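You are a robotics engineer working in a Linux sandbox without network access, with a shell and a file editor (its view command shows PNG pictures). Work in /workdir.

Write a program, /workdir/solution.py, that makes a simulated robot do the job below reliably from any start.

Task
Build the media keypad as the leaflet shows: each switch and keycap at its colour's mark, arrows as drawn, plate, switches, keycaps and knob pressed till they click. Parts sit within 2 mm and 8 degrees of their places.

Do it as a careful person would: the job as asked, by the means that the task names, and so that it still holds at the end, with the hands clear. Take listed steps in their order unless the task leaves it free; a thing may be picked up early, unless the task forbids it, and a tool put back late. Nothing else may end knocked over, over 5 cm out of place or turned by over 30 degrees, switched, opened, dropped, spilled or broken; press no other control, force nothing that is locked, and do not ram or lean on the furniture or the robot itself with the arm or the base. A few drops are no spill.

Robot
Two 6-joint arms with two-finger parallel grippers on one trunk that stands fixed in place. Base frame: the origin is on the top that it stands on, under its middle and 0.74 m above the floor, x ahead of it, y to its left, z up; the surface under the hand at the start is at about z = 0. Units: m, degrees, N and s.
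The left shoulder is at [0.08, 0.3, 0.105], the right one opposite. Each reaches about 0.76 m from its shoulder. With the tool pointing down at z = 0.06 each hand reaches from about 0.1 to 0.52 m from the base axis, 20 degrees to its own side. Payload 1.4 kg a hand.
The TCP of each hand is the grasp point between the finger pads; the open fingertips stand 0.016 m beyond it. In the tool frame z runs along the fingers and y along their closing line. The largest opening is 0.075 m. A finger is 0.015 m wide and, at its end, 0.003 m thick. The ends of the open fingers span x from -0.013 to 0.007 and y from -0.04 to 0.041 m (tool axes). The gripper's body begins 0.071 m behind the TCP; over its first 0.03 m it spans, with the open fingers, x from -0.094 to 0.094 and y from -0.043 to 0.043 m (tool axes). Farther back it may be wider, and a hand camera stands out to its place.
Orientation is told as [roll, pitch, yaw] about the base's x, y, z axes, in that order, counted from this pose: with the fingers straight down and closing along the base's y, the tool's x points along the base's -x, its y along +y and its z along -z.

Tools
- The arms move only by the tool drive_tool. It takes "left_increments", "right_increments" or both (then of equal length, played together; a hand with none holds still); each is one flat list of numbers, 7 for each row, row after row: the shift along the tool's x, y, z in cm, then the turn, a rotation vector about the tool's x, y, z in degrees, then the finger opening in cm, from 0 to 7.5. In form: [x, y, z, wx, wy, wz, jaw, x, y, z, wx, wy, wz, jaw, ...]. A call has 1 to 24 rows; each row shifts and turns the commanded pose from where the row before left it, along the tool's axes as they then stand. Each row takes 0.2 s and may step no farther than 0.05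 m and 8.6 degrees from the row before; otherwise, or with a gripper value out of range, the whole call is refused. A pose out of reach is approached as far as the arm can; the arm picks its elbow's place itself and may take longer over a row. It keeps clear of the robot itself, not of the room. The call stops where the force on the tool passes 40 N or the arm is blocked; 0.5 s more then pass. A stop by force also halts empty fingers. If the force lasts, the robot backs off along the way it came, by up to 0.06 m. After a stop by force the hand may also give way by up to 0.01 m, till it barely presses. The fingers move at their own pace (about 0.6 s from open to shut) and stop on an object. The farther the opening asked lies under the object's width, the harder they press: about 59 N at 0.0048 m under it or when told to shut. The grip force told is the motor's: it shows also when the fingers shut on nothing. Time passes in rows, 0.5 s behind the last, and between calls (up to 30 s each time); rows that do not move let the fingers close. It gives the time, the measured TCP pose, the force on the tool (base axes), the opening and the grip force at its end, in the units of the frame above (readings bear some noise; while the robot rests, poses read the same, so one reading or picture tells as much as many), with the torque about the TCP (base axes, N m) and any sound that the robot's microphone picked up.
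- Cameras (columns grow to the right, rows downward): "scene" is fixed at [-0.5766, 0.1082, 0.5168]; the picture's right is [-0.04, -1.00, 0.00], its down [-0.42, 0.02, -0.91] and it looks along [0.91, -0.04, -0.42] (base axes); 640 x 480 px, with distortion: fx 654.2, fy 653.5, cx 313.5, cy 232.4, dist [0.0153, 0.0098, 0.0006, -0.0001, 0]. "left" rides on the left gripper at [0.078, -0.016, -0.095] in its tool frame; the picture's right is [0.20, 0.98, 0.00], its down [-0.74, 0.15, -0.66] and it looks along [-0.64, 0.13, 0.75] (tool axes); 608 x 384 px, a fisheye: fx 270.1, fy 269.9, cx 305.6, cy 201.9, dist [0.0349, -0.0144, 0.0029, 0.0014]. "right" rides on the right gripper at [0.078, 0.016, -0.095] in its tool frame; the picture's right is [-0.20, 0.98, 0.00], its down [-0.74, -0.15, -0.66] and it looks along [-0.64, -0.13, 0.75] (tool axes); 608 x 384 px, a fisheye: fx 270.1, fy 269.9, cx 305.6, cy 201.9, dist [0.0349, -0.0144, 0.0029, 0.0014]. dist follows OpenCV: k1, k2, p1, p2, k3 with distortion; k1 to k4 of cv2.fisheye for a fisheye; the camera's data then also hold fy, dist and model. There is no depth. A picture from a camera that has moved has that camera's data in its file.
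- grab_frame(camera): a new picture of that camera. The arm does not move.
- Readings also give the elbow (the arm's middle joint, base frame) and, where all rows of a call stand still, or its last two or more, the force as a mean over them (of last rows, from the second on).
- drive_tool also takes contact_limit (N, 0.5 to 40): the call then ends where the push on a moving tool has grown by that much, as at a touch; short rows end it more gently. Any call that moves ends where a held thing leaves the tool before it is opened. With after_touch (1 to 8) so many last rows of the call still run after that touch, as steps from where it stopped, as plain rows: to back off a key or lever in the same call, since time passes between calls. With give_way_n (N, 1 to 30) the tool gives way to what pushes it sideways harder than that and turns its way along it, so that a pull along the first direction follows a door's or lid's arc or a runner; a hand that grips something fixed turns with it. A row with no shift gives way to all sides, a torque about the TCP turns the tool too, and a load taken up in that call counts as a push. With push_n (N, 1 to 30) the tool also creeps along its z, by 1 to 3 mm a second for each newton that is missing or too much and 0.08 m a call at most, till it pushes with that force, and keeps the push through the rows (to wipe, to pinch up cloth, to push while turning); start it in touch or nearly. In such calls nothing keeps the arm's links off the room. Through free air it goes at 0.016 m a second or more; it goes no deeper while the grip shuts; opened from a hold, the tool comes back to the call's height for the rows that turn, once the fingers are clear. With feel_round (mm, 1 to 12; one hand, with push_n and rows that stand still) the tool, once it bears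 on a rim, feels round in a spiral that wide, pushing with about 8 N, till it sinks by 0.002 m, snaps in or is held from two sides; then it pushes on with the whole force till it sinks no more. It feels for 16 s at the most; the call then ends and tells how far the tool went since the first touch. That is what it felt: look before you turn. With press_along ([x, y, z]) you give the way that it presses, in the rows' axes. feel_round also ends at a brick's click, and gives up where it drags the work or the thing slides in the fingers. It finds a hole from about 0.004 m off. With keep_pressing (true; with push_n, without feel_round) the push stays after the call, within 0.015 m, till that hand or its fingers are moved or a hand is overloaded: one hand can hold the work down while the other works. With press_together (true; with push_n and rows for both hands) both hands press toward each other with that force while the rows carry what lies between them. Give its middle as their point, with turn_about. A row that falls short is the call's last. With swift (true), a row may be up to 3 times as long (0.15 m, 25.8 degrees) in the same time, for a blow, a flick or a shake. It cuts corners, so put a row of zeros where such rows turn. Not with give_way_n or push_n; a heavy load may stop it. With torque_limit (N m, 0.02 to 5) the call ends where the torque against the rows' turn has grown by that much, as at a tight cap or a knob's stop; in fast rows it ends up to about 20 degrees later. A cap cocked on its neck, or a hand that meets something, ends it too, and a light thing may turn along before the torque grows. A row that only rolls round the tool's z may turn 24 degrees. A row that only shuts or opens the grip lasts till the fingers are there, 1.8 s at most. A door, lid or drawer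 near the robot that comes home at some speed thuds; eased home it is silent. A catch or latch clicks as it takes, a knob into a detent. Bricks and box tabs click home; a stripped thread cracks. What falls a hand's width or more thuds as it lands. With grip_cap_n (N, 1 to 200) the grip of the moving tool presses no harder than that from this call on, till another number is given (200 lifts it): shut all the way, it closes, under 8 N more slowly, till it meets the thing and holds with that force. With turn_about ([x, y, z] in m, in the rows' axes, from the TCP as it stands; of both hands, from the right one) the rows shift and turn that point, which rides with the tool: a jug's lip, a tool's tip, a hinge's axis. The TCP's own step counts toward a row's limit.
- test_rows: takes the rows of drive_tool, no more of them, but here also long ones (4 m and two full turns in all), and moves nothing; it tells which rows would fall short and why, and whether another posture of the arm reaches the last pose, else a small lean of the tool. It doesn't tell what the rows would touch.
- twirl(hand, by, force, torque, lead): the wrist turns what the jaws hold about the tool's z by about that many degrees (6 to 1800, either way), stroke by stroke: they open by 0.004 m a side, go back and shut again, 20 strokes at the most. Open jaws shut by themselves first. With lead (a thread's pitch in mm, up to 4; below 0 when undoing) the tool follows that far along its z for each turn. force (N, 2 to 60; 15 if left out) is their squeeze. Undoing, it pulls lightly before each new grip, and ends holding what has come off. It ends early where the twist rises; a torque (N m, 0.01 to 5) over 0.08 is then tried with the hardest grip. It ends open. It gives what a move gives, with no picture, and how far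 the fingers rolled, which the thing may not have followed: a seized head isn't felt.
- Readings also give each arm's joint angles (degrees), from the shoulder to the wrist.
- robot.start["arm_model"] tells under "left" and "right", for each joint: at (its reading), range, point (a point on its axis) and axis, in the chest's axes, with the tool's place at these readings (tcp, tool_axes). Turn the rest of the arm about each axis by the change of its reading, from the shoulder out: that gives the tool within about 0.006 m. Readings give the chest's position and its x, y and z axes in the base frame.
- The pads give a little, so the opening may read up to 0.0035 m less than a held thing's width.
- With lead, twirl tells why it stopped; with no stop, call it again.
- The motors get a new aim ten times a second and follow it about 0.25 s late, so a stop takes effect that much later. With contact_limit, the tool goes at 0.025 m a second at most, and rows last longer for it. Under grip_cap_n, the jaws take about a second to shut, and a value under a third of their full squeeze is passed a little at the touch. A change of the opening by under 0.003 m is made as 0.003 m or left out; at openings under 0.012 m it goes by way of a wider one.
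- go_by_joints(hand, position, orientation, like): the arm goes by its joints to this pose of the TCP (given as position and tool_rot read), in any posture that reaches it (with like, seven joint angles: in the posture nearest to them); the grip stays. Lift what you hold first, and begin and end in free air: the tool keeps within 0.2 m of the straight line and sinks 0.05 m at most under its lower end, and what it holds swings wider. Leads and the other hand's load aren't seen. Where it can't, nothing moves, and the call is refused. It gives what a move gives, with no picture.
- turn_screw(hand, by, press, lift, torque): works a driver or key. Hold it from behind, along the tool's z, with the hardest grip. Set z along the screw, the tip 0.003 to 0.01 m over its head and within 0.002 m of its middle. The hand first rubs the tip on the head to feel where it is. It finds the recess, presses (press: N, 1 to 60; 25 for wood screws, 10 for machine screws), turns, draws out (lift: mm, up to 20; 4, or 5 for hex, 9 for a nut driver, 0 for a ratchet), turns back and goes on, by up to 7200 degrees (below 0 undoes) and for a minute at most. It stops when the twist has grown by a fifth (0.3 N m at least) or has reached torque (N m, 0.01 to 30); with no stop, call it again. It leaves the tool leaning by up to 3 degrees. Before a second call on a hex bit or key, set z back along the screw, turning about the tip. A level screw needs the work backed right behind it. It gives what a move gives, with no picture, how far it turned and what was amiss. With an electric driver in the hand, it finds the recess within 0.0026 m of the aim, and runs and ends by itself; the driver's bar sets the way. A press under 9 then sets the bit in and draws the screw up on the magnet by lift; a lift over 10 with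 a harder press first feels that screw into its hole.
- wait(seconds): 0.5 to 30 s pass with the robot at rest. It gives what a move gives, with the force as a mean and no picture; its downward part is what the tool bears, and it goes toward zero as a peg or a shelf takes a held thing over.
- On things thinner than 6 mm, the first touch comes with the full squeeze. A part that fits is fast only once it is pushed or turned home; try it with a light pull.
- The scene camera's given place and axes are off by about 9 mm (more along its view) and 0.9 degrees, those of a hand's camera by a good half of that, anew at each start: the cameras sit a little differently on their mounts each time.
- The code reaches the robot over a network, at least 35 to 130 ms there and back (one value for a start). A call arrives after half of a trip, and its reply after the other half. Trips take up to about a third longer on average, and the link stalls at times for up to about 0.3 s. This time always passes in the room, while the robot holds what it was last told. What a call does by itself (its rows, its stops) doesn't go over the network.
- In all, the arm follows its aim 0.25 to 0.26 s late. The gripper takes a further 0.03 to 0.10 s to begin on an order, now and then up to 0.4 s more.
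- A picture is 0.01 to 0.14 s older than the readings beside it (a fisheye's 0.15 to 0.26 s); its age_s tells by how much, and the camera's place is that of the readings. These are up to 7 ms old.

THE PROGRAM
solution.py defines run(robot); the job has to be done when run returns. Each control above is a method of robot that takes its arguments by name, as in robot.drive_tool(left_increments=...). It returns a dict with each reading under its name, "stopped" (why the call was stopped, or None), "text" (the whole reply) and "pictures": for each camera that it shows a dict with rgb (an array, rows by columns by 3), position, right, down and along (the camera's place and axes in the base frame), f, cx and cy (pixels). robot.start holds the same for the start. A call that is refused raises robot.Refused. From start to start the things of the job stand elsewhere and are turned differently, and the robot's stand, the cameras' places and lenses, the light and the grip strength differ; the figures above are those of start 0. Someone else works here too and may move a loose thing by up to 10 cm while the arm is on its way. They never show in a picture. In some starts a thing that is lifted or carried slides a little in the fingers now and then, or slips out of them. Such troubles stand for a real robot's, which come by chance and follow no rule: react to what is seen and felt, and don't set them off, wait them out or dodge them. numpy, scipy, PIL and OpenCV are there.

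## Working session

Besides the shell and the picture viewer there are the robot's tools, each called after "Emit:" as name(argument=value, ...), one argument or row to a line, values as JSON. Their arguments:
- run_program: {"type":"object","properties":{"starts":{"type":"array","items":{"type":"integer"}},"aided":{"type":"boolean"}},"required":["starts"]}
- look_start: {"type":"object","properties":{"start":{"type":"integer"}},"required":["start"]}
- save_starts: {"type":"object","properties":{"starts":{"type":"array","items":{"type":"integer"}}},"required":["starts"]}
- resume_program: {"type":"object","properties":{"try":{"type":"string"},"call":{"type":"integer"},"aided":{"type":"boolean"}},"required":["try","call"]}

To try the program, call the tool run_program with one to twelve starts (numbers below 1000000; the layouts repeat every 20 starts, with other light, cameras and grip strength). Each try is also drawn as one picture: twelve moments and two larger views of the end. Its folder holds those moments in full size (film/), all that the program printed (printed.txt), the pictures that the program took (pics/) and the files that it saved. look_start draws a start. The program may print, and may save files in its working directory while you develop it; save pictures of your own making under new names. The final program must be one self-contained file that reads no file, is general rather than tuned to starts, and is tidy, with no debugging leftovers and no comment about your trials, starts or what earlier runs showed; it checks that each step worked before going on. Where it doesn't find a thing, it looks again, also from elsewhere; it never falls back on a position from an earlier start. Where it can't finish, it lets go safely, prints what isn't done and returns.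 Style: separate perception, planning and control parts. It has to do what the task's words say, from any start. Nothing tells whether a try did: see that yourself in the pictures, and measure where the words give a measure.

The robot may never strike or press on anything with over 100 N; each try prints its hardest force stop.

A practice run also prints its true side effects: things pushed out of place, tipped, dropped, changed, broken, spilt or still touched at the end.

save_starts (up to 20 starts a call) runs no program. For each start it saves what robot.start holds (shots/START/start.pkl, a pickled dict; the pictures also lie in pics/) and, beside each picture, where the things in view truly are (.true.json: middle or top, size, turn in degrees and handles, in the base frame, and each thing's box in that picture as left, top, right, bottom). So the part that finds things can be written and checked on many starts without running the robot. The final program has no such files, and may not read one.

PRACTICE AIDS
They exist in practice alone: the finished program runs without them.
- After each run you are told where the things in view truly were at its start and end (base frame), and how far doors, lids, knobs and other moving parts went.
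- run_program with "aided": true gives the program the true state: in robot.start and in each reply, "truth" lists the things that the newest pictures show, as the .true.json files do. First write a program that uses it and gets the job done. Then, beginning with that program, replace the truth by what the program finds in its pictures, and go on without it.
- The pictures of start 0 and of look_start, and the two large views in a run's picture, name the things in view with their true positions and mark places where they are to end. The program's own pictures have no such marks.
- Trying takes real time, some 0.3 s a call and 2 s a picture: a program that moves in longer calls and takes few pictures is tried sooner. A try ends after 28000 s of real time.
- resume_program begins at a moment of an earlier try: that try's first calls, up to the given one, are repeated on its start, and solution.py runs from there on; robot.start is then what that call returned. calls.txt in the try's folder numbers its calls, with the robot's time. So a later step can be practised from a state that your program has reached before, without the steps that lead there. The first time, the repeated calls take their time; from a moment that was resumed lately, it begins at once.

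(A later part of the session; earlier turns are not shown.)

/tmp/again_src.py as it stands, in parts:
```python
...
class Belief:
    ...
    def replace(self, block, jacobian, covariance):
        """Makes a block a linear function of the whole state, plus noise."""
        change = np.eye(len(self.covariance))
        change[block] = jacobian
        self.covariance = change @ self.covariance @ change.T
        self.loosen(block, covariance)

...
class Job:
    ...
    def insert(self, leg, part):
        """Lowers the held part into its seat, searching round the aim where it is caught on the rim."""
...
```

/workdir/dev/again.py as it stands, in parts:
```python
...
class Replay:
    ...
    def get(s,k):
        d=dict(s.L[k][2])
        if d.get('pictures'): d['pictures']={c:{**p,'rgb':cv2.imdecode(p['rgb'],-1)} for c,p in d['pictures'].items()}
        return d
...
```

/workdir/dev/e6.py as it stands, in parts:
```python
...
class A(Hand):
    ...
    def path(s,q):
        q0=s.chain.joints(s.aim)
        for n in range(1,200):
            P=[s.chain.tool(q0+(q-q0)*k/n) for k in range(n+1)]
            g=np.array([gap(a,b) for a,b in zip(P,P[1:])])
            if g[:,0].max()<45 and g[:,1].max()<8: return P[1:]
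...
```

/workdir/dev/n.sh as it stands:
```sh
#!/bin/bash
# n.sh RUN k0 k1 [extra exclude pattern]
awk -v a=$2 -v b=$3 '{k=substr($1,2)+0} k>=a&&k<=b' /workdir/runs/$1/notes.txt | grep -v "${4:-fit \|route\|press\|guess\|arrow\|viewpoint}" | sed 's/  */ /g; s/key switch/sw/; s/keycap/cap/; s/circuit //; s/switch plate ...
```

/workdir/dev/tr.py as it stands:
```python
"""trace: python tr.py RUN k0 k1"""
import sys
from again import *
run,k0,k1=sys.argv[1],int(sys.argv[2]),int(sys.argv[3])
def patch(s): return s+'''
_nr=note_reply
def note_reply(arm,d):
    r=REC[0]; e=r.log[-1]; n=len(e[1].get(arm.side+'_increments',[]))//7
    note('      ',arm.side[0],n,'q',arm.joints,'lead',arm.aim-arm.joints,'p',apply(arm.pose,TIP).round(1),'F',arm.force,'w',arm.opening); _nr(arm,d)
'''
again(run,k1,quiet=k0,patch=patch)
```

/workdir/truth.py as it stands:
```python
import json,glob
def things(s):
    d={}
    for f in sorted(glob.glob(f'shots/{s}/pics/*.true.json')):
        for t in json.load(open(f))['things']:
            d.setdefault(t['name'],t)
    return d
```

View /workdir/v/a.png

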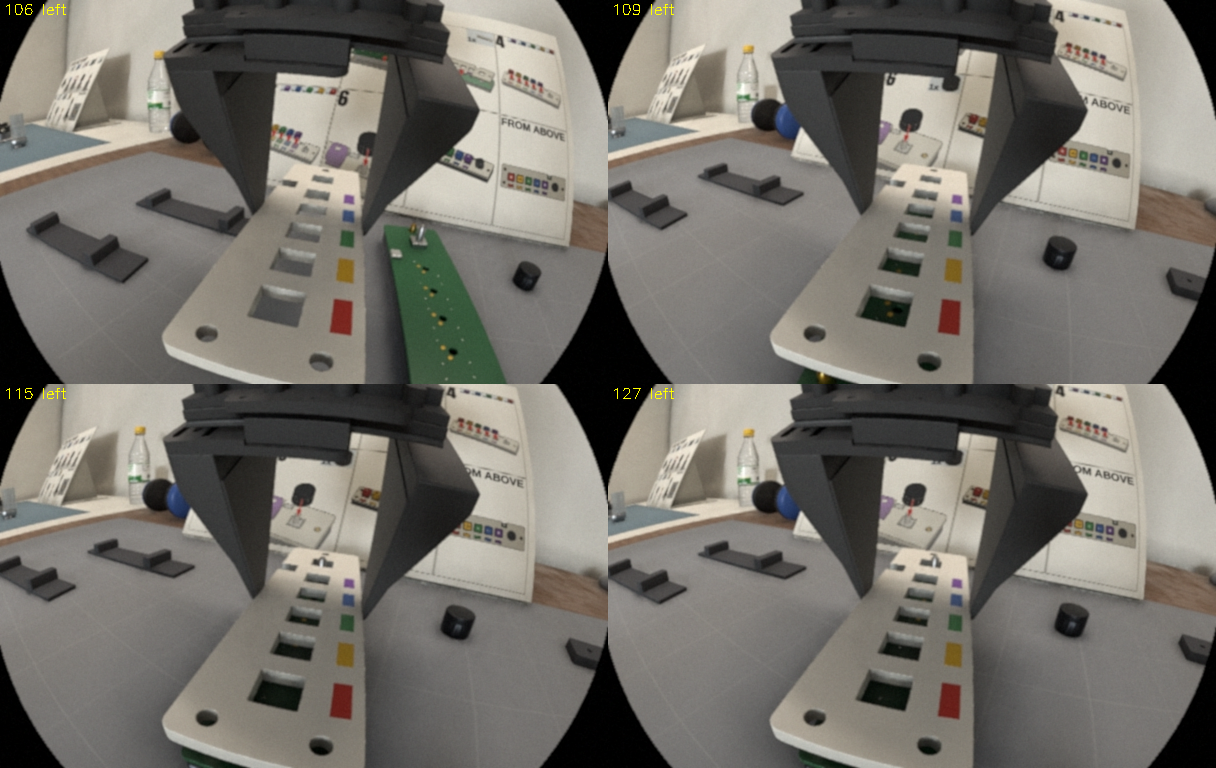

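```bash
cd /workdir; dev/n.sh 018_start48 372 470 "route\|arrow" | head -60
```

```text
[372 456] fit yellow sw len 152 sup 0.94 like 0.77 m 5.0
[372 456] fit yellow sw len 153 sup 0.93 like 0.76 m 1.4
[372 456] fit blue sw len 136 sup 0.82 like 0.86 m 1.4
[372 456] fit purple sw len 146 sup 0.87 like 0.86 m 0.5
[372 456] fit red cap len 103 sup 1.00 like 1.00 m 1.8
[372 456] fit yellow cap len 149 sup 0.96 like 1.00 m 2.7
[372 456] fit green cap len 97 sup 0.96 like 1.00 m 1.8
[372 456] guess black [ 383. -325.] a183 d177 knob 2.68 s0.41 y-144 t89; knob 2.81 s0.34 y23 t90; knob 2.82 s0.28 y-15 t105; knob 2.95 s0.30 y-117 t86;
[372 456] HELD yellow sw 13.3 [-0.5 -0.7 0.4 2.5 -1.2 -0.5]
[372 456] leg yellow sw right cost 0.71 0.0 tilt 2.81 to [ 298.83 -121.03 14.56] SEAT
[375 462] fit yellow sw len 143 sup 0.87 like 0.94 m 2.4
[375 462] fit case len 816 sup 0.96 like 0.99 m 9.5
[375 462] fit yellow sw len 141 sup 0.84 like 0.96 m 4.0
[375 462] fit yellow cap len 111 sup 1.00 like 1.00 m 4.4
[375 462] fit green cap len 149 sup 0.96 like 1.00 m 2.2
[375 462] fit volume knob len 88 sup 1.00 like 1.00 m 9.7
[378 465] fit yellow sw len 152 sup 0.89 like 0.96 m 5.1
[378 465] fit case len 802 sup 0.95 like 1.00 m 3.4
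[381 467] fit yellow sw len 134 sup 0.91 like 0.98 m 2.5
[381 467] fit case len 830 sup 0.94 like 0.99 m 1.0
[384 469] fit yellow sw len 148 sup 0.85 like 0.98 m 3.0
[384 469] fit case len 809 sup 0.95 like 0.99 m 2.2
[393 482] TRY yellow sw [0. 0.] False [-1.3 -0.2 3.8 -1.2 1.7 0. ] F [0.7 0.4 4.8]
[396 483] fit yellow sw len 128 sup 0.81 like 0.92 m 0.7
[396 483] fit case len 804 sup 0.94 like 0.99 m 4.1
[399 488] TRY yellow sw [0. 0.] False [-0.4 -0.2 3. -0.9 1. -0. ] F [-1.4 -2.6 1.8]
[402 490] fit yellow sw len 151 sup 0.84 like 0.85 m 2.5
[402 490] fit case len 804 sup 0.94 like 1.00 m 1.1
[404 493] TEXT stopped in row 3 (right hand): the held thing left the tool; the commanded pose is now the measured one heard: pop | stopped in row 3 (right hand): the hel
[405 494] HITCH the yellow sw slipped out of the fingers
[405 494] viewpoint [ 300.18 -121.83 10. ] right 0.0
[410 499] fit case len 1377 sup 0.91 like 0.96 m 16.6
[410 499] fit yellow cap len 106 sup 1.00 like 1.00 m 4.5
[410 499] fit green cap len 152 sup 0.97 like 1.00 m 1.7
[410 499] fit volume knob len 43 sup 1.00 like 1.00 m 6.4
[410 499] guess yellow [ 304. -120.] a207 d170 cap 1.36 s0.00 y75 t97; keycap 1.36 s0.00 y-105 t97; keycap 1.36 s0.00 y165 t97; keycap 1.36 s0.00 y-15 t97;
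[410 499] viewpoint [ 303.71 -120.48 10. ] right 0.0
[413 503] fit case len 1222 sup 0.93 like 0.96 m 4.4
[413 503] fit volume knob len 98 sup 1.00 like 1.00 m 4.5
[413 503] guess yellow [ 302. -117.] a195 d169 cap 1.41 s0.00 y45 t97; keycap 1.41 s0.00 y-135 t97; keycap 1.41 s0.00 y135 t97; keycap 1.41 s0.00 y-45 t97;
[413 503] viewpoint [ 398.08 -121.83 10. ] right 0.0
[416 508] fit case len 1218 sup 0.93 like 0.98 m 7.5
[416 508] fit green cap len 98 sup 0.98 like 1.00 m 5.8
[416 508] guess yellow [ 284. -115.] a204 d221 cap 1.55 s0.00 y-150 t97; keycap 1.55 s0.00 y30 t97; keycap 1.55 s0.00 y-60 t97; keycap 1.55 s0.00 y120 t97;
[416 508] viewpoint [330.43 -28.72 10. ] right 0.0
[419 516] fit case len 1236 sup 0.91 like 0.97 m 10.1
[419 516] fit green cap len 102 sup 0.94 like 1.00 m 5.1
[419 516] guess yellow [ 301. -132.] a194 d191 cap 1.41 s0.00 y15 t97; keycap 1.41 s0.00 y-165 t97; keycap 1.41 s0.00 y105 t97; keycap 1.41 s0.00 y-75 t97;
[419 516] guess black [361. 48.] a438 d197 knob 1.10 s0.55 y-121 t84; knob 1.14 s0.46 y172 t80; knob 1.16 s0.45 y150 t96; knob 1.19 s0.42 y9 t90;
[419 516] viewpoint [220.97 -64.29 10. ] right 0.0
[422 519] fit case len 392 sup 0.97 like 0.99 m 4.0
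[422 519] fit red cap len 118 sup 0.98 like 1.00 m 4.7
[422 519] fit green cap len 110 sup 1.00 like 1.00 m 3.9
[422 519] viewpoint [ 220.97 -179.38 10. ] right 0.0
[425 523] fit case len 1030 sup 0.96 like 0.99 m 1.6
[425 523] fit red cap len 126 sup 0.98 like 1.00 m 5.3
[425 523] fit yellow cap len 110 sup 0.99 like 1.00 m 1.7
[425 523] fit green cap len 139 sup 0.98 like 1.00 m 4.2
[425 523] guess yellow [ 315. -114.] a178 d229 cap 1.39 s0.00 y-120 t97; keycap 1.39 s0.00 y60 t97; keycap 1.39 s0.00 y-30 t97; keycap 1.39 s0.00 y150 t97;
[425 523] viewpoint [ 330.43 -214.94 10. ] right 0.0
```

```bash
cd /workdir/dev; export OMP_NUM_THREADS=1; python tr.py 018_start48 396 406 | sed 's/  */ /g' | cut -c1-200; python - <<'E'
import pickle,cv2,numpy as np
L=pickle.load(open('/workdir/runs/018_start48/rec.pkl','rb'))
ims=[]
for k in (396,402,410,413):
    p=list(L[k][2]['pictures'].values())[0]; im=cv2.imdecode(p['rgb'],-1)[::-1,::-1,::-1]
    ims.append(cv2.resize(im[110:310,200:400],None,fx=2.5,fy=2.5,interpolation=cv2.INTER_CUBIC))
cv2.imwrite('/workdir/v/a.png',np.vstack([np.hstack(ims[:2]),np.hstack(ims[2:])]))
E
```

```text
Trying again: the circuit board does not lie as it did.
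Trying again: the red key switch does not lie as it did.
[396 483] fit yellow key switch len 128 sup 0.81 like 0.92 m 0.7
[396 483] fit keypad case len 804 sup 0.94 like 0.99 m 4.1
[397 485] r 3 q [ 31.69 17.94 101.92 61.96 88.42 18.39] lead [-0.38 -0.25 0.18 -0.18 -0.05 -0.33] p [ 298.6 -120.6 32.2] F [-0.3 -0.3 -1.1] w 13.0
[398 486] r 3 q [ 31.66 17.96 101.89 61.93 88.36 18.22] lead [-0.34 -0.27 0.22 -0.08 0.02 -0.16] p [ 298.8 -120.4 32.2] F [-0.3 0.2 -0.6] w 13.3
[399 488] r 6 q [ 31.74 19.15 101.48 62.29 88.43 18.1 ] lead [-0.42 1.05 0.62 -0.44 -0.06 -0.03] p [ 298.2 -121.1 28. ] F [-1.4 -2.6 1.8] w 13.3
[399 488] TRY yellow key switch [0. 0.] False [-0.4 -0.2 3. -0.9 1. -0. ] F [-1.4 -2.6 1.8]
[400 489] r 1 q [ 31.61 18.47 101.52 62.22 88.12 17.7 ] lead [-0.37 -1.04 0.66 -0.45 -0.47 -0.26] p [ 298.5 -119.9 31.3] F [1.6 2.1 0.3] w 13.3
[401 490] r 1 q [ 31.61 18.48 101.51 62.23 88.11 17.7 ] lead [-0.36 -1.05 0.67 -0.46 -0.46 -0.26] p [ 298.5 -120. 31.3] F [ 1.2 0.2 -0.5] w 13.3
[402 490] fit yellow key switch len 151 sup 0.84 like 0.85 m 2.5
[402 490] fit keypad case len 804 sup 0.94 like 1.00 m 1.1
[403 491] r 3 q [ 31.62 18.44 101.5 62.22 88.39 17.5 ] lead [-0.19 -0.49 0.35 -0.12 0.04 0.06] p [ 299.2 -120.8 31.5] F [-0.2 -0.1 -0.3] w 13.3
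[404 493] r 3 q [ 31.6 17.92 100.75 63.23 89.02 18.19] lead [-0.17 0.03 1.1 -1.12 -0.6 -0.12] p [ 300.5 -121.7 37.2] F [0.2 0. 2.2] w 0.0
[404 493] TEXT stopped in row 3 (right hand): the held thing left the tool; the commanded pose is now the measured one heard: pop | stopped in row 3 (right hand): the held thing left the tool; the com
[405 494] r 1 q [ 31.59 17.93 100.74 63.24 88.92 18.19] lead [ 0.01 -0.01 0.01 -0.01 0.1 0. ] p [ 300.3 -121.5 37.2] F [-0.4 1. 1.9] w 0.0
Trying again: the yellow key switch slipped out of the fingers.
[405 494] HITCH the yellow key switch slipped out of the fingers
[405 494] viewpoint [ 300.18 -121.83 10. ] right 0.0
[406 495] r 4 q [31.41 16.82 97.03 68.21 88.9 18.1 ] lead [-0.13 -0.59 -0.97 0.86 0.13 -0.29] p [ 299.8 -122.1 59.6] F [-0.8 0. -0.8] w 0.0
cpu 28 calls 407
```

View /workdir/v/a.png

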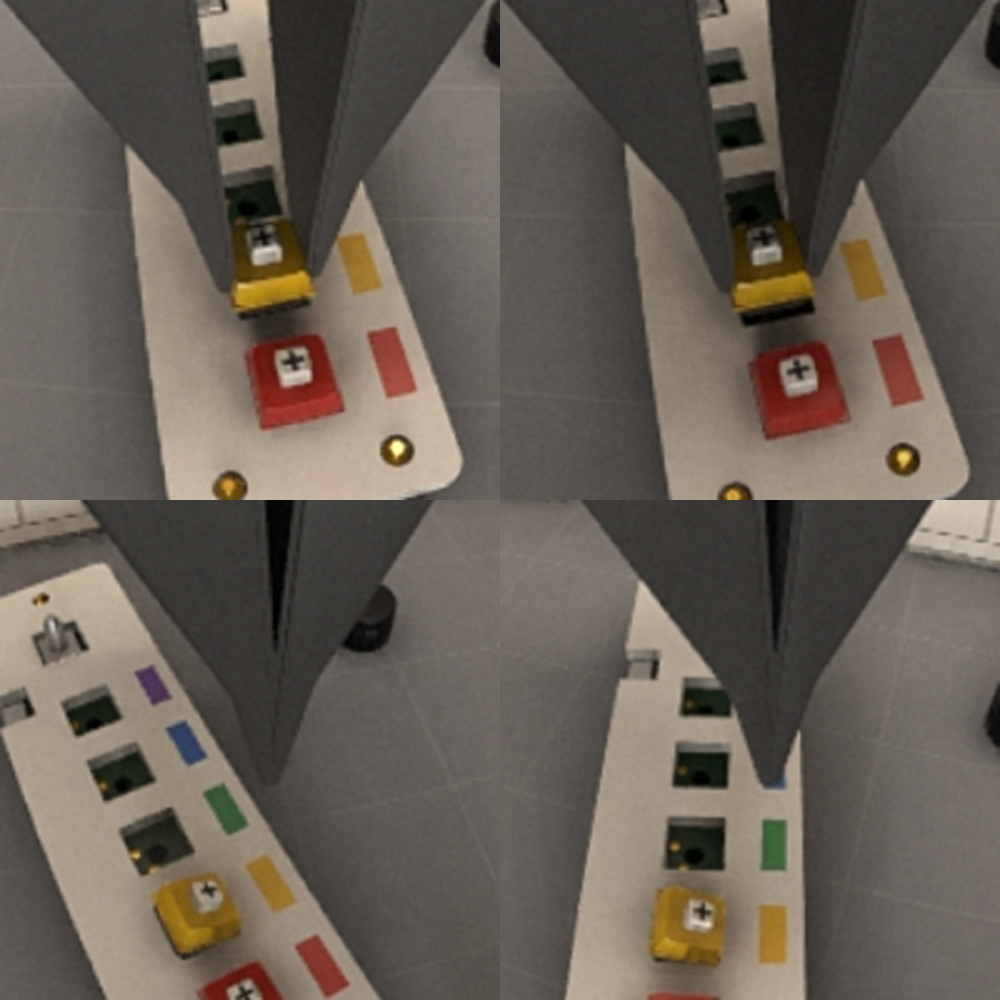

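```bash
cd /workdir; for s in 42 53 45 41 49; do echo == $s; grep -h "HITCH\|TEXT stopped\|REFUSED" runs/018_start$s/notes.txt | cut -c1-130 | head -20; done
```

```text
== 42
[294 379] HITCH the yellow key switch does not stand in its seat
[439 547] HITCH the fingers did not close on the green key switch as they should
[460 578] HITCH there is no way to bring the green key switch to its place
[482 623] HITCH there is no way to bring the green key switch to its place
[518 678] HITCH the fingers did not close on the green key switch as they should
[618 855] HITCH the fingers did not close on the green key switch as they should
[1550 1872] HITCH the green keycap does not lie as it did
== 53
[287 329] HITCH there is no way to bring the green key switch to its place
[311 358] HITCH the fingers did not close on the green key switch as they should
[322 379] HITCH there is no way to bring the green key switch to its place
[433 583] HITCH there is no way to bring the green key switch to its place
[436 588] HITCH there is no way to bring the green key switch to its place
[445 600] HITCH there is no way to bring the green key switch to its place
[501 694] HITCH there is no way to bring the green key switch to its place
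== 45
[258 339] HITCH the fingers did not close on the green key switch as they should
[281 372] HITCH the fingers did not close on the green key switch as they should
[605 728] HITCH the purple keycap does not lie as it did
== 41
[530 617] HITCH there is no way to bring the green keycap to its place
== 49
[682 766] HITCH the right arm was stopped on its way
```

```bash
cd /workdir; dev/n.sh 018_start42 235 330; echo; dev/n.sh 018_start42 400 640 "fit \|route\|guess\|arrow\|viewpoint\|press" | grep -v "FOUND.*cap" | head -40
```

```text
[245 320] TRY yellow sw [0. 0.] False [ 1.3 -1.6 4.5 -2.1 -0.7 -0. ] F [-4.1 4.7 6.3]
[248 322] leg yellow sw left cost 6.06 0.0 tilt 37.28 to [303.9 170.02 14.59] SEAT
[265 345] TRY yellow sw [0. 0.] True [-2.9 0.2 -1.4 0.2 2.1 -0.2] F [-0.1 0.4 -0.7]
[283 367] TRY yellow sw [0. 0.] True [-3.7 -0.2 -3.5 0. 3.1 0.3] F [-1.3 0.3 0. ]
[294 379] HITCH the yellow sw does not stand in its seat
[294 379] leg yellow sw left cost 107.21 106.53 tilt 0.0 to [304.1 170.67 14.58] SEAT
[299 389] FOUND green cap [133. 254.8 13.6] yaw 9 tilt 177 | true [127. 258. 6.] yaw 11 tilt 0
[314 406] GRIP yellow sw 14.3 [-2.8 1.33 18.03]
[317 408] HELD yellow sw 14.3 [ -3. 0.8 -0.7 -4.2 -13.2 -2.8]
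[317 408] leg yellow sw left cost 4.81 0.0 tilt 13.82 to [303.63 170.44 14.55] SEAT
[326 418] leg yellow sw left cost 13.17 0.0 tilt 14.78 to [300. -20. 0.] STOPOVER

[401 505] TRY yellow sw [0. 0.9] True [ 0.6 0.6 0.7 -0.9 1.1 0.1] F [-0.3 -0.2 1.7]
[421 526] TEXT None heard: snap
[423 529] leg green sw left cost 8.47 6.81 tilt 15.0 to [313.35 149.66 14.47] SEAT
[427 534] FOUND purple sw [ 70.9 -30. 4.6] yaw -131 tilt 29 | true [306. 26. 9.] yaw 98 tilt 0
[437 545] GRIP green sw 0.0 [-1.08 -7.43 9.81]
[439 547] HITCH the fingers did not close on the green sw as they should
[460 578] FOUND green sw [ 103.4 -155.4 8. ] yaw -142 tilt 103 | true [ 108. -149. 8.] yaw -34 tilt 99
[460 578] leg green sw left cost inf inf tilt 180.0 to [313.48 149.74 14.48] SEAT
[460 578] HITCH there is no way to bring the green sw to its place
[482 623] FOUND green sw [ 103.6 -153.5 8.9] yaw -132 tilt 100 | true [ 108. -149. 8.] yaw -34 tilt 99
[482 623] leg green sw left cost inf inf tilt 180.0 to [313.7 149.78 14.48] SEAT
[482 623] HITCH there is no way to bring the green sw to its place
[497 647] FOUND green sw [ 103.5 -155. 8.5] yaw -117 tilt 100 | true [ 108. -149. 8.] yaw -34 tilt 99
[497 647] leg green sw left cost 130.32 113.14 tilt 45.0 to [210. 120. 0.] STOPOVER
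[516 675] GRIP green sw 0.0 [-0.16 1.58 5.43]
[518 678] HITCH the fingers did not close on the green sw as they should
[582 792] LEAFLET (array([ 404., -434.]), -44, 'centre', array([ 473., -501.])) 0.51 | true [745. 135. 133.] yaw -121 tilt 0
[596 826] FOUND green sw [ 103.9 -156.5 9.1] yaw -132 tilt 100 | true [ 108. -149. 8.] yaw -34 tilt 99
[596 826] leg green sw left cost 137.38 120.21 tilt 45.0 to [210. 100. 0.] STOPOVER
[616 852] GRIP green sw 0.0 [0.53 0.52 4.78]
[618 855] HITCH the fingers did not close on the green sw as they should
[621 861] FOUND green sw [ 97.2 -168.7 6.4] yaw 85 tilt 78 | true [ 100. -160. 8.] yaw -12 tilt 78
[621 861] leg green sw right cost 12.67 3.5 tilt 45.0 to [313.93 148.83 14.44] SEAT
[635 880] GRIP green sw 13.4 [ 0.38 -0.7 -0.28]
[638 882] HELD green sw 13.2 [ 0.8 -0.2 -2. 0.2 -0.7 0.1]
[638 882] leg green sw right cost 8.97 0.0 tilt 44.27 to [314. 149.27 14.43] SEAT
```

```bash
cd /workdir; dev/n.sh 018_start45 235 330 | head -24; echo;  dev/n.sh 018_start53 270 330 | head -20; echo; dev/n.sh 018_start49 675 690 "fit \|guess\|arrow"
```

```text
[237 314] FOUND yellow cap [ 151.4 -441.2 1.5] yaw -118 tilt 3 | true [ 158. -437. 6.] yaw -117 tilt 0
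[237 314] FOUND green sw [ 134.8 -331.1 0.5] yaw 79 tilt 2 | true [ 140. -328. 9.] yaw 170 tilt 0
[237 314] leg green sw right cost 36.21 21.48 tilt 45.0 to [ 365.39 -173. 14.33] SEAT
[256 337] GRIP green sw 0.0 [-2.37 -2.07 11.85]
[258 339] HITCH the fingers did not close on the green sw as they should
[261 345] FOUND green sw [ 134.2 -332.3 2.3] yaw 79 tilt 2 | true [ 140. -328. 9.] yaw 170 tilt 0
[261 345] FOUND purple sw [ 218.4 -345.8 1.7] yaw -68 tilt 15 | true [ 148. -201. 9.] yaw 84 tilt 0
[261 345] leg green sw right cost 44.2 29.49 tilt 45.0 to [ 365.4 -173. 14.33] SEAT
[264 352] FOUND purple sw [ 143.8 -204. 3.1] yaw -7 tilt 3 | true [ 148. -201. 9.] yaw 84 tilt 0
[279 370] GRIP green sw 4.3 [-2.55 -1.1 5.88]
[281 372] HITCH the fingers did not close on the green sw as they should
[284 378] FOUND green sw [ 134.9 -333.3 2.3] yaw -10 tilt 32 | true [ 144. -330. 8.] yaw 169 tilt 31
[284 378] leg green sw right cost 3.4 2.75 tilt 0.0 to [ 365.45 -172.95 14.33] SEAT
[302 400] GRIP green sw 13.4 [-2.41 1.4 -0.75]
[305 402] HELD green sw 13.4 [-0.8 -0.2 -0.4 -0. -2.2 -0.3]
[305 402] leg green sw right cost 0.79 0.0 tilt 2.21 to [ 365.52 -172.9 14.32] SEAT
[323 425] TRY green sw [0. 0.] True [-0.6 -0.1 0.3 0.3 -0.8 0.2] F [ 0.6 -0.3 0.8]
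[325 427] TEXT None heard: snap

[277 319] TRY yellow sw [0. 0.] True [ 0.3 0.1 -0.3 0.5 -1.3 -0.2] F [-3.3 2.4 -0.4]
[278 320] TEXT None heard: snap
[284 325] SEATED yellow sw True [ 0.1 0. -0.3 -0.2 -1. -1.3] [371. 62. 23.] yaw -76 tilt 0
[287 329] FOUND yellow cap [ 90.1 -76.1 1.7] yaw -132 tilt 2 | true [100. -77. 6.] yaw -132 tilt 0
[287 329] FOUND green sw [124.2 -62.9 9.1] yaw -17 tilt 99 | true [125. -63. 8.] yaw -7 tilt 99
[287 329] leg green sw left cost 213.05 195.89 tilt 45.0 to [240. 190. 0.] STOPOVER
[287 329] HITCH there is no way to bring the green sw to its place
[290 334] FOUND green sw [123.3 -63.2 11.7] yaw 45 tilt 98 | true [125. -63. 8.] yaw -7 tilt 99
[290 334] leg green sw left cost 133.51 118.88 tilt 45.0 to [356.95 82.07 14.49] SEAT
[309 355] GRIP green sw 0.0 [1.84 1.48 4.87]
[311 358] HITCH the fingers did not close on the green sw as they should
[322 379] FOUND green sw [126.6 -56.2 9.3] yaw -14 tilt 98 | true [128. -55. 8.] yaw -13 tilt 99
[322 379] leg green sw left cost 304.74 287.57 tilt 45.0 to [240. 190. 0.] STOPOVER
[322 379] HITCH there is no way to bring the green sw to its place

[677 762] GRIP blue cap 16.8 [-0.68 -0.27 -0.08]
[680 764] HELD blue cap 16.8 [ 1.1 0.1 -1. 0.7 0.1 0.8]
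[680 764] leg blue cap right cost 2.53 0.0 tilt 15.1 to [333.35 39.87 30.33] SEAT
[680 764] route right [ 51.98 35.66 63.78 74.95 75.05 -67.97] worst 0.06 ends [0. 0.] bend [-22.03 -8.62 1.42 -10.62 8.69 -17.97]
[681 766] TEXT None right hand out of reach, approached as far as the arm can: row 1 (row 1: the arm would meet the robot's body; short by 0.004 m and 1.0 degrees)
[682 766] HITCH the right arm was stopped on its way
[682 766] leg blue cap right cost 9.53 0.0 tilt 15.1 to [333.35 39.87 30.33] SEAT
[683 767] route right [ 51.98 35.66 63.78 74.95 75.05 -67.97] worst 0.0 ends [0. 0.] bend [ -5.89 -13.15 -2.65 -0.11 0.56 29.74]
```

```bash
cd /workdir/dev; export OMP_NUM_THREADS=1; python tr.py 018_start45 238 257 | grep -v "fit \|guess\|arrow" | sed 's/  */ /g' | cut -c1-190;  python tr.py 018_start42 428 438 | grep -v "fit \|guess\|arrow" | sed 's/  */ /g' | cut -c1-190
```

```text
[238 316] r 1 q [-20.26 -15.26 135.05 59.06 90.49 -53.22] lead [-0.38 -0.76 0.52 -0.14 0.2 -0.45] p [ 201.5 -394.8 34.6] F [ 1. -0.6 0.9] w 29.3
[238 316] route right [-14.95 16.27 125.15 82.14 91.79 -6.85] worst 17.05 ends [ 0. 17.05] bend [ 4.12 1.9 -18.03 -0.07 0.86 2.68]
[239 320] r 15 q [-14.95 15.96 125.46 82.01 91.72 -6.9 ] lead [-0.17 0.58 0.11 0.41 -0.17 0.34] p [ 135.7 -333.2 54.7] F [ 0.8 -0.3 -0.1] w 29.3
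[240 320] r 1 q [-15.01 15.99 125.46 82.02 91.78 -6.9 ] lead [-0.11 0.55 0.11 0.4 -0.22 0.35] p [ 135.6 -333.4 54.7] F [ 0.3 -0.2 0.2] w 29.3
[242 323] r 4 q [-14.74 19.99 128.39 75.72 91.71 -6.8 ] lead [ 0.39 0.55 0.01 -0.53 -0.12 0.42] p [ 133.5 -332.1 26.9] F [ 0.5 -0.4 0.9] w 29.3
[243 324] r 1 q [-14.73 19.99 128.4 75.72 91.69 -6.8 ] lead [ 0.38 0.55 0.01 -0.53 -0.1 0.41] p [ 133.5 -332. 26.9] F [0.1 0.4 0.7] w 29.3
[245 325] r 2 q [-13.92 21.45 128.37 74.27 92.15 -6.02] lead [ 0.22 0.84 0.06 -0.95 0.08 0.16] p [ 135.5 -332.3 20.2] F [ 0. -0.9 3. ] w 29.3
[246 326] r 1 q [-13.92 21.39 128.39 74.26 92.14 -6.09] lead [ 0.23 0.9 0.04 -0.94 0.09 0.23] p [ 135.5 -332.3 20.3] F [0.2 0.1 2.4] w 29.3
[248 327] r 3 q [-13.92 21.45 128.36 74.27 92.19 -6.08] lead [ 0.12 1.17 0.04 -0.98 -0. 0.11] p [ 135.6 -332.4 20.3] F [0.2 0.7 3.7] w 29.3
[249 328] r 3 q [-14. 21.8 128.16 74.58 92.17 -6.08] lead [ 0.2 0.88 0.25 -1.28 0.02 0.11] p [ 135.4 -332.3 21. ] F [-0.3 0.4 4.8] w 29.3
[250 329] r 3 q [-14.01 21.88 128.12 74.62 92.19 -6.09] lead [ 0.21 1.28 0.28 -1.15 -0. 0.11] p [ 135.4 -332.4 21.1] F [-0.5 0.6 5.1] w 29.3
[251 331] r 3 q [-13.95 22.2 127.84 74.99 92.21 -6. ] lead [ 0.14 1.04 0.57 -1.48 -0.02 0.02] p [ 135.6 -332.4 21.9] F [0.8 1.1 3.4] w 29.3
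[252 332] r 3 q [-13.92 22.72 127.41 75.51 92.29 -5.78] lead [ 0.11 1.19 1. -1.76 -0.1 -0.2 ] p [ 136. -332.6 23.1] F [ 2.1 -0.1 6.3] w 29.3
[253 333] r 3 q [-13.79 23.07 127.24 75.72 92.5 -5.4 ] lead [-0.02 1.85 1.16 -1.6 -0.31 -0.57] p [ 135.9 -332.8 23.4] F [3.1 1.6 9.1] w 29.3
[254 334] r 3 q [-13.89 23.67 126.78 76.37 92.47 -5.39] lead [ 0.08 1.64 1.63 -2.11 -0.28 -0.58] p [ 136. -332.8 24.9] F [ 4.6 -0.5 10.9] w 29.3
[255 336] r 3 q [-13.8 24.2 126.58 76.93 92.57 -5.3 ] lead [-0.01 2.19 1.83 -2.27 -0.38 -0.67] p [ 135.1 -332.8 26.4] F [ 5.2 0.6 11.3] w 29.3
[256 337] r 1 q [-13.82 24.69 126.48 77.55 93.28 -5.01] lead [ 0.01 1.7 1.93 -2.89 -1.09 -0.97] p [ 133.1 -334.4 28.3] F [ 4. -0.8 12.5] w 0.0
[256 337] GRIP green key switch 0.0 [-2.37 -2.07 11.85]
[257 338] r 1 q [-13.04 24.7 126.6 78.1 91.73 -6.02] lead [-0.77 1.69 1.81 -3.44 0.46 0.04] p [ 132.5 -329. 30.4] F [ 5.9 3.4 13.2] w 28.6
cpu 22 calls 258
Trying again: the yellow key switch does not stand in its seat.
[428 537] l 4 q [83.02 37.19 72.9 60.11 97.98 44.99] lead [ 0.18 0.49 0.59 -0.73 0.55 0.32] p [ 102.2 -147.7 23.6] F [-0.5 2.8 0.1] w 29.0
[429 538] l 1 q [83. 37.2 72.91 60.11 97.97 44.92] lead [ 0.19 0.49 0.58 -0.73 0.56 0.39] p [ 102.3 -147.6 23.5] F [ 0.1 -0.2 1. ] w 29.0
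[431 539] l 2 q [83.08 37.32 75.77 56.57 98.21 44.53] lead [ 0.19 0.5 -0.12 0.08 0.41 -0.37] p [ 102.7 -148. 10.6] F [ 0. 2.7 -0.3] w 29.0
[432 540] l 1 q [83.09 37.32 75.77 56.56 98.21 44.49] lead [ 0.19 0.5 -0.12 0.09 0.41 -0.34] p [ 102.7 -148. 10.6] F [0.4 1.1 0.4] w 29.0
[434 541] l 3 q [83.1 37.27 75.96 56.18 98.41 44.38] lead [ 0.08 -0.11 -0.25 0.11 0.01 -0.06] p [ 103.1 -148.6 10.1] F [ 0.6 -0.8 -0.3] w 29.0
[435 543] l 3 q [83.11 37.24 75.89 56.32 98.4 44.38] lead [ 0.07 -0.19 -0.18 -0.02 0.01 -0.06] p [ 103. -148.5 10.6] F [ 0.9 -1.8 0.6] w 29.0
[436 544] l 3 q [83.07 37.16 75.68 56.41 98.41 44.4 ] lead [ 0.11 -0.07 0.03 -0.12 0. -0.07] p [ 103.2 -149.3 12.1] F [ 0.2 -2.3 0.2] w 29.0
[437 545] l 1 q [83.12 36.68 74.49 56.3 97.89 44.57] lead [ 0.06 0.42 1.22 -0. 0.53 -0.25] p [ 101.9 -157.1 21.7] F [-0.3 1.1 1.1] w 0.0
[437 545] GRIP green key switch 0.0 [-1.08 -7.43 9.81]
[438 546] l 1 q [83.2 36.64 75.18 56.31 98.23 44.57] lead [-0.02 0.45 0.53 -0.02 0.19 -0.25] p [ 102.1 -153.6 18.6] F [-0.3 -0.1 0.5] w 29.0
cpu 38 calls 439
```

```bash
cd /workdir/dev; export OMP_NUM_THREADS=1; ./n.sh 018_start42 0 440 "route" | grep "green sw\|guess green" | tail -12; python again.py 018_start42 "[(427,'green key'),(430,'green key'),(433,'green key')]" "half=(60,50),s=4,cols=3" | tail -3; python - <<'E'
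import sys; sys.path.insert(0,'/workdir')
from truth import things
for s in (2,5,13):
    T=things(s)
    T=T if isinstance(T,dict) else {t['name']:t for t in T}
    print(s,[(n.replace(' key switch',' sw').replace(' keycap',' cap'),[round(x*1000) for x in t['centre']],t.get('tilt')) for n,t in T.items() if 'key' in n])
E
```

```text
[144 192] guess green [ 106. -151.] a176 d220 switch 0.91 s0.89 y53 t2; switch 0.93 s0.89 y48 t5; switch 1.22 s0.52 y167 t27; cap 1.29 s0.39 y-59 t179;
[153 212] guess green [ 100. -144.] a179 d188 switch 0.49 s0.98 y52 t4; switch 0.52 s0.94 y51 t4; switch 0.79 s0.77 y-35 t4; switch 0.83 s0.52 y92 t27;
[153 212] FOUND green sw [ 100.1 -145.7 1.7] yaw 52 tilt 3 | true [ 104. -149. 9.] yaw -38 tilt 0
[167 226] fit green sw len 111 sup 0.99 like 1.00 m 2.3
[299 389] guess green [138. 252.] a169 d227 cap 0.25 s0.87 y10 t178; keycap 0.25 s0.87 y100 t178; keycap 0.25 s0.87 y-80 t178; keycap 0.25 s0.87 y-170 t178;
[423 529] leg green sw left cost 8.47 6.81 tilt 15.0 to [313.35 149.66 14.47] SEAT
[427 534] fit green sw len 147 sup 0.97 like 1.00 m 22.5
[427 534] guess green [ 103. -149.] a184 d162 switch 0.41 s0.97 y-39 t2; switch 0.41 s0.96 y50 t2; switch 0.41 s0.96 y50 t2; switch 0.76 s0.75 y-37 t24;
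[430 538] fit green sw len 182 sup 0.88 like 0.96 m 5.8
[433 540] fit green sw len 192 sup 0.84 like 0.94 m 2.4
[437 545] GRIP green sw 0.0 [-1.08 -7.43 9.81]
[439 547] HITCH the fingers did not close on the green sw as they should
Trying again: the yellow key switch does not stand in its seat.
cpu 38 calls 434
2 []
5 []
13 []
```

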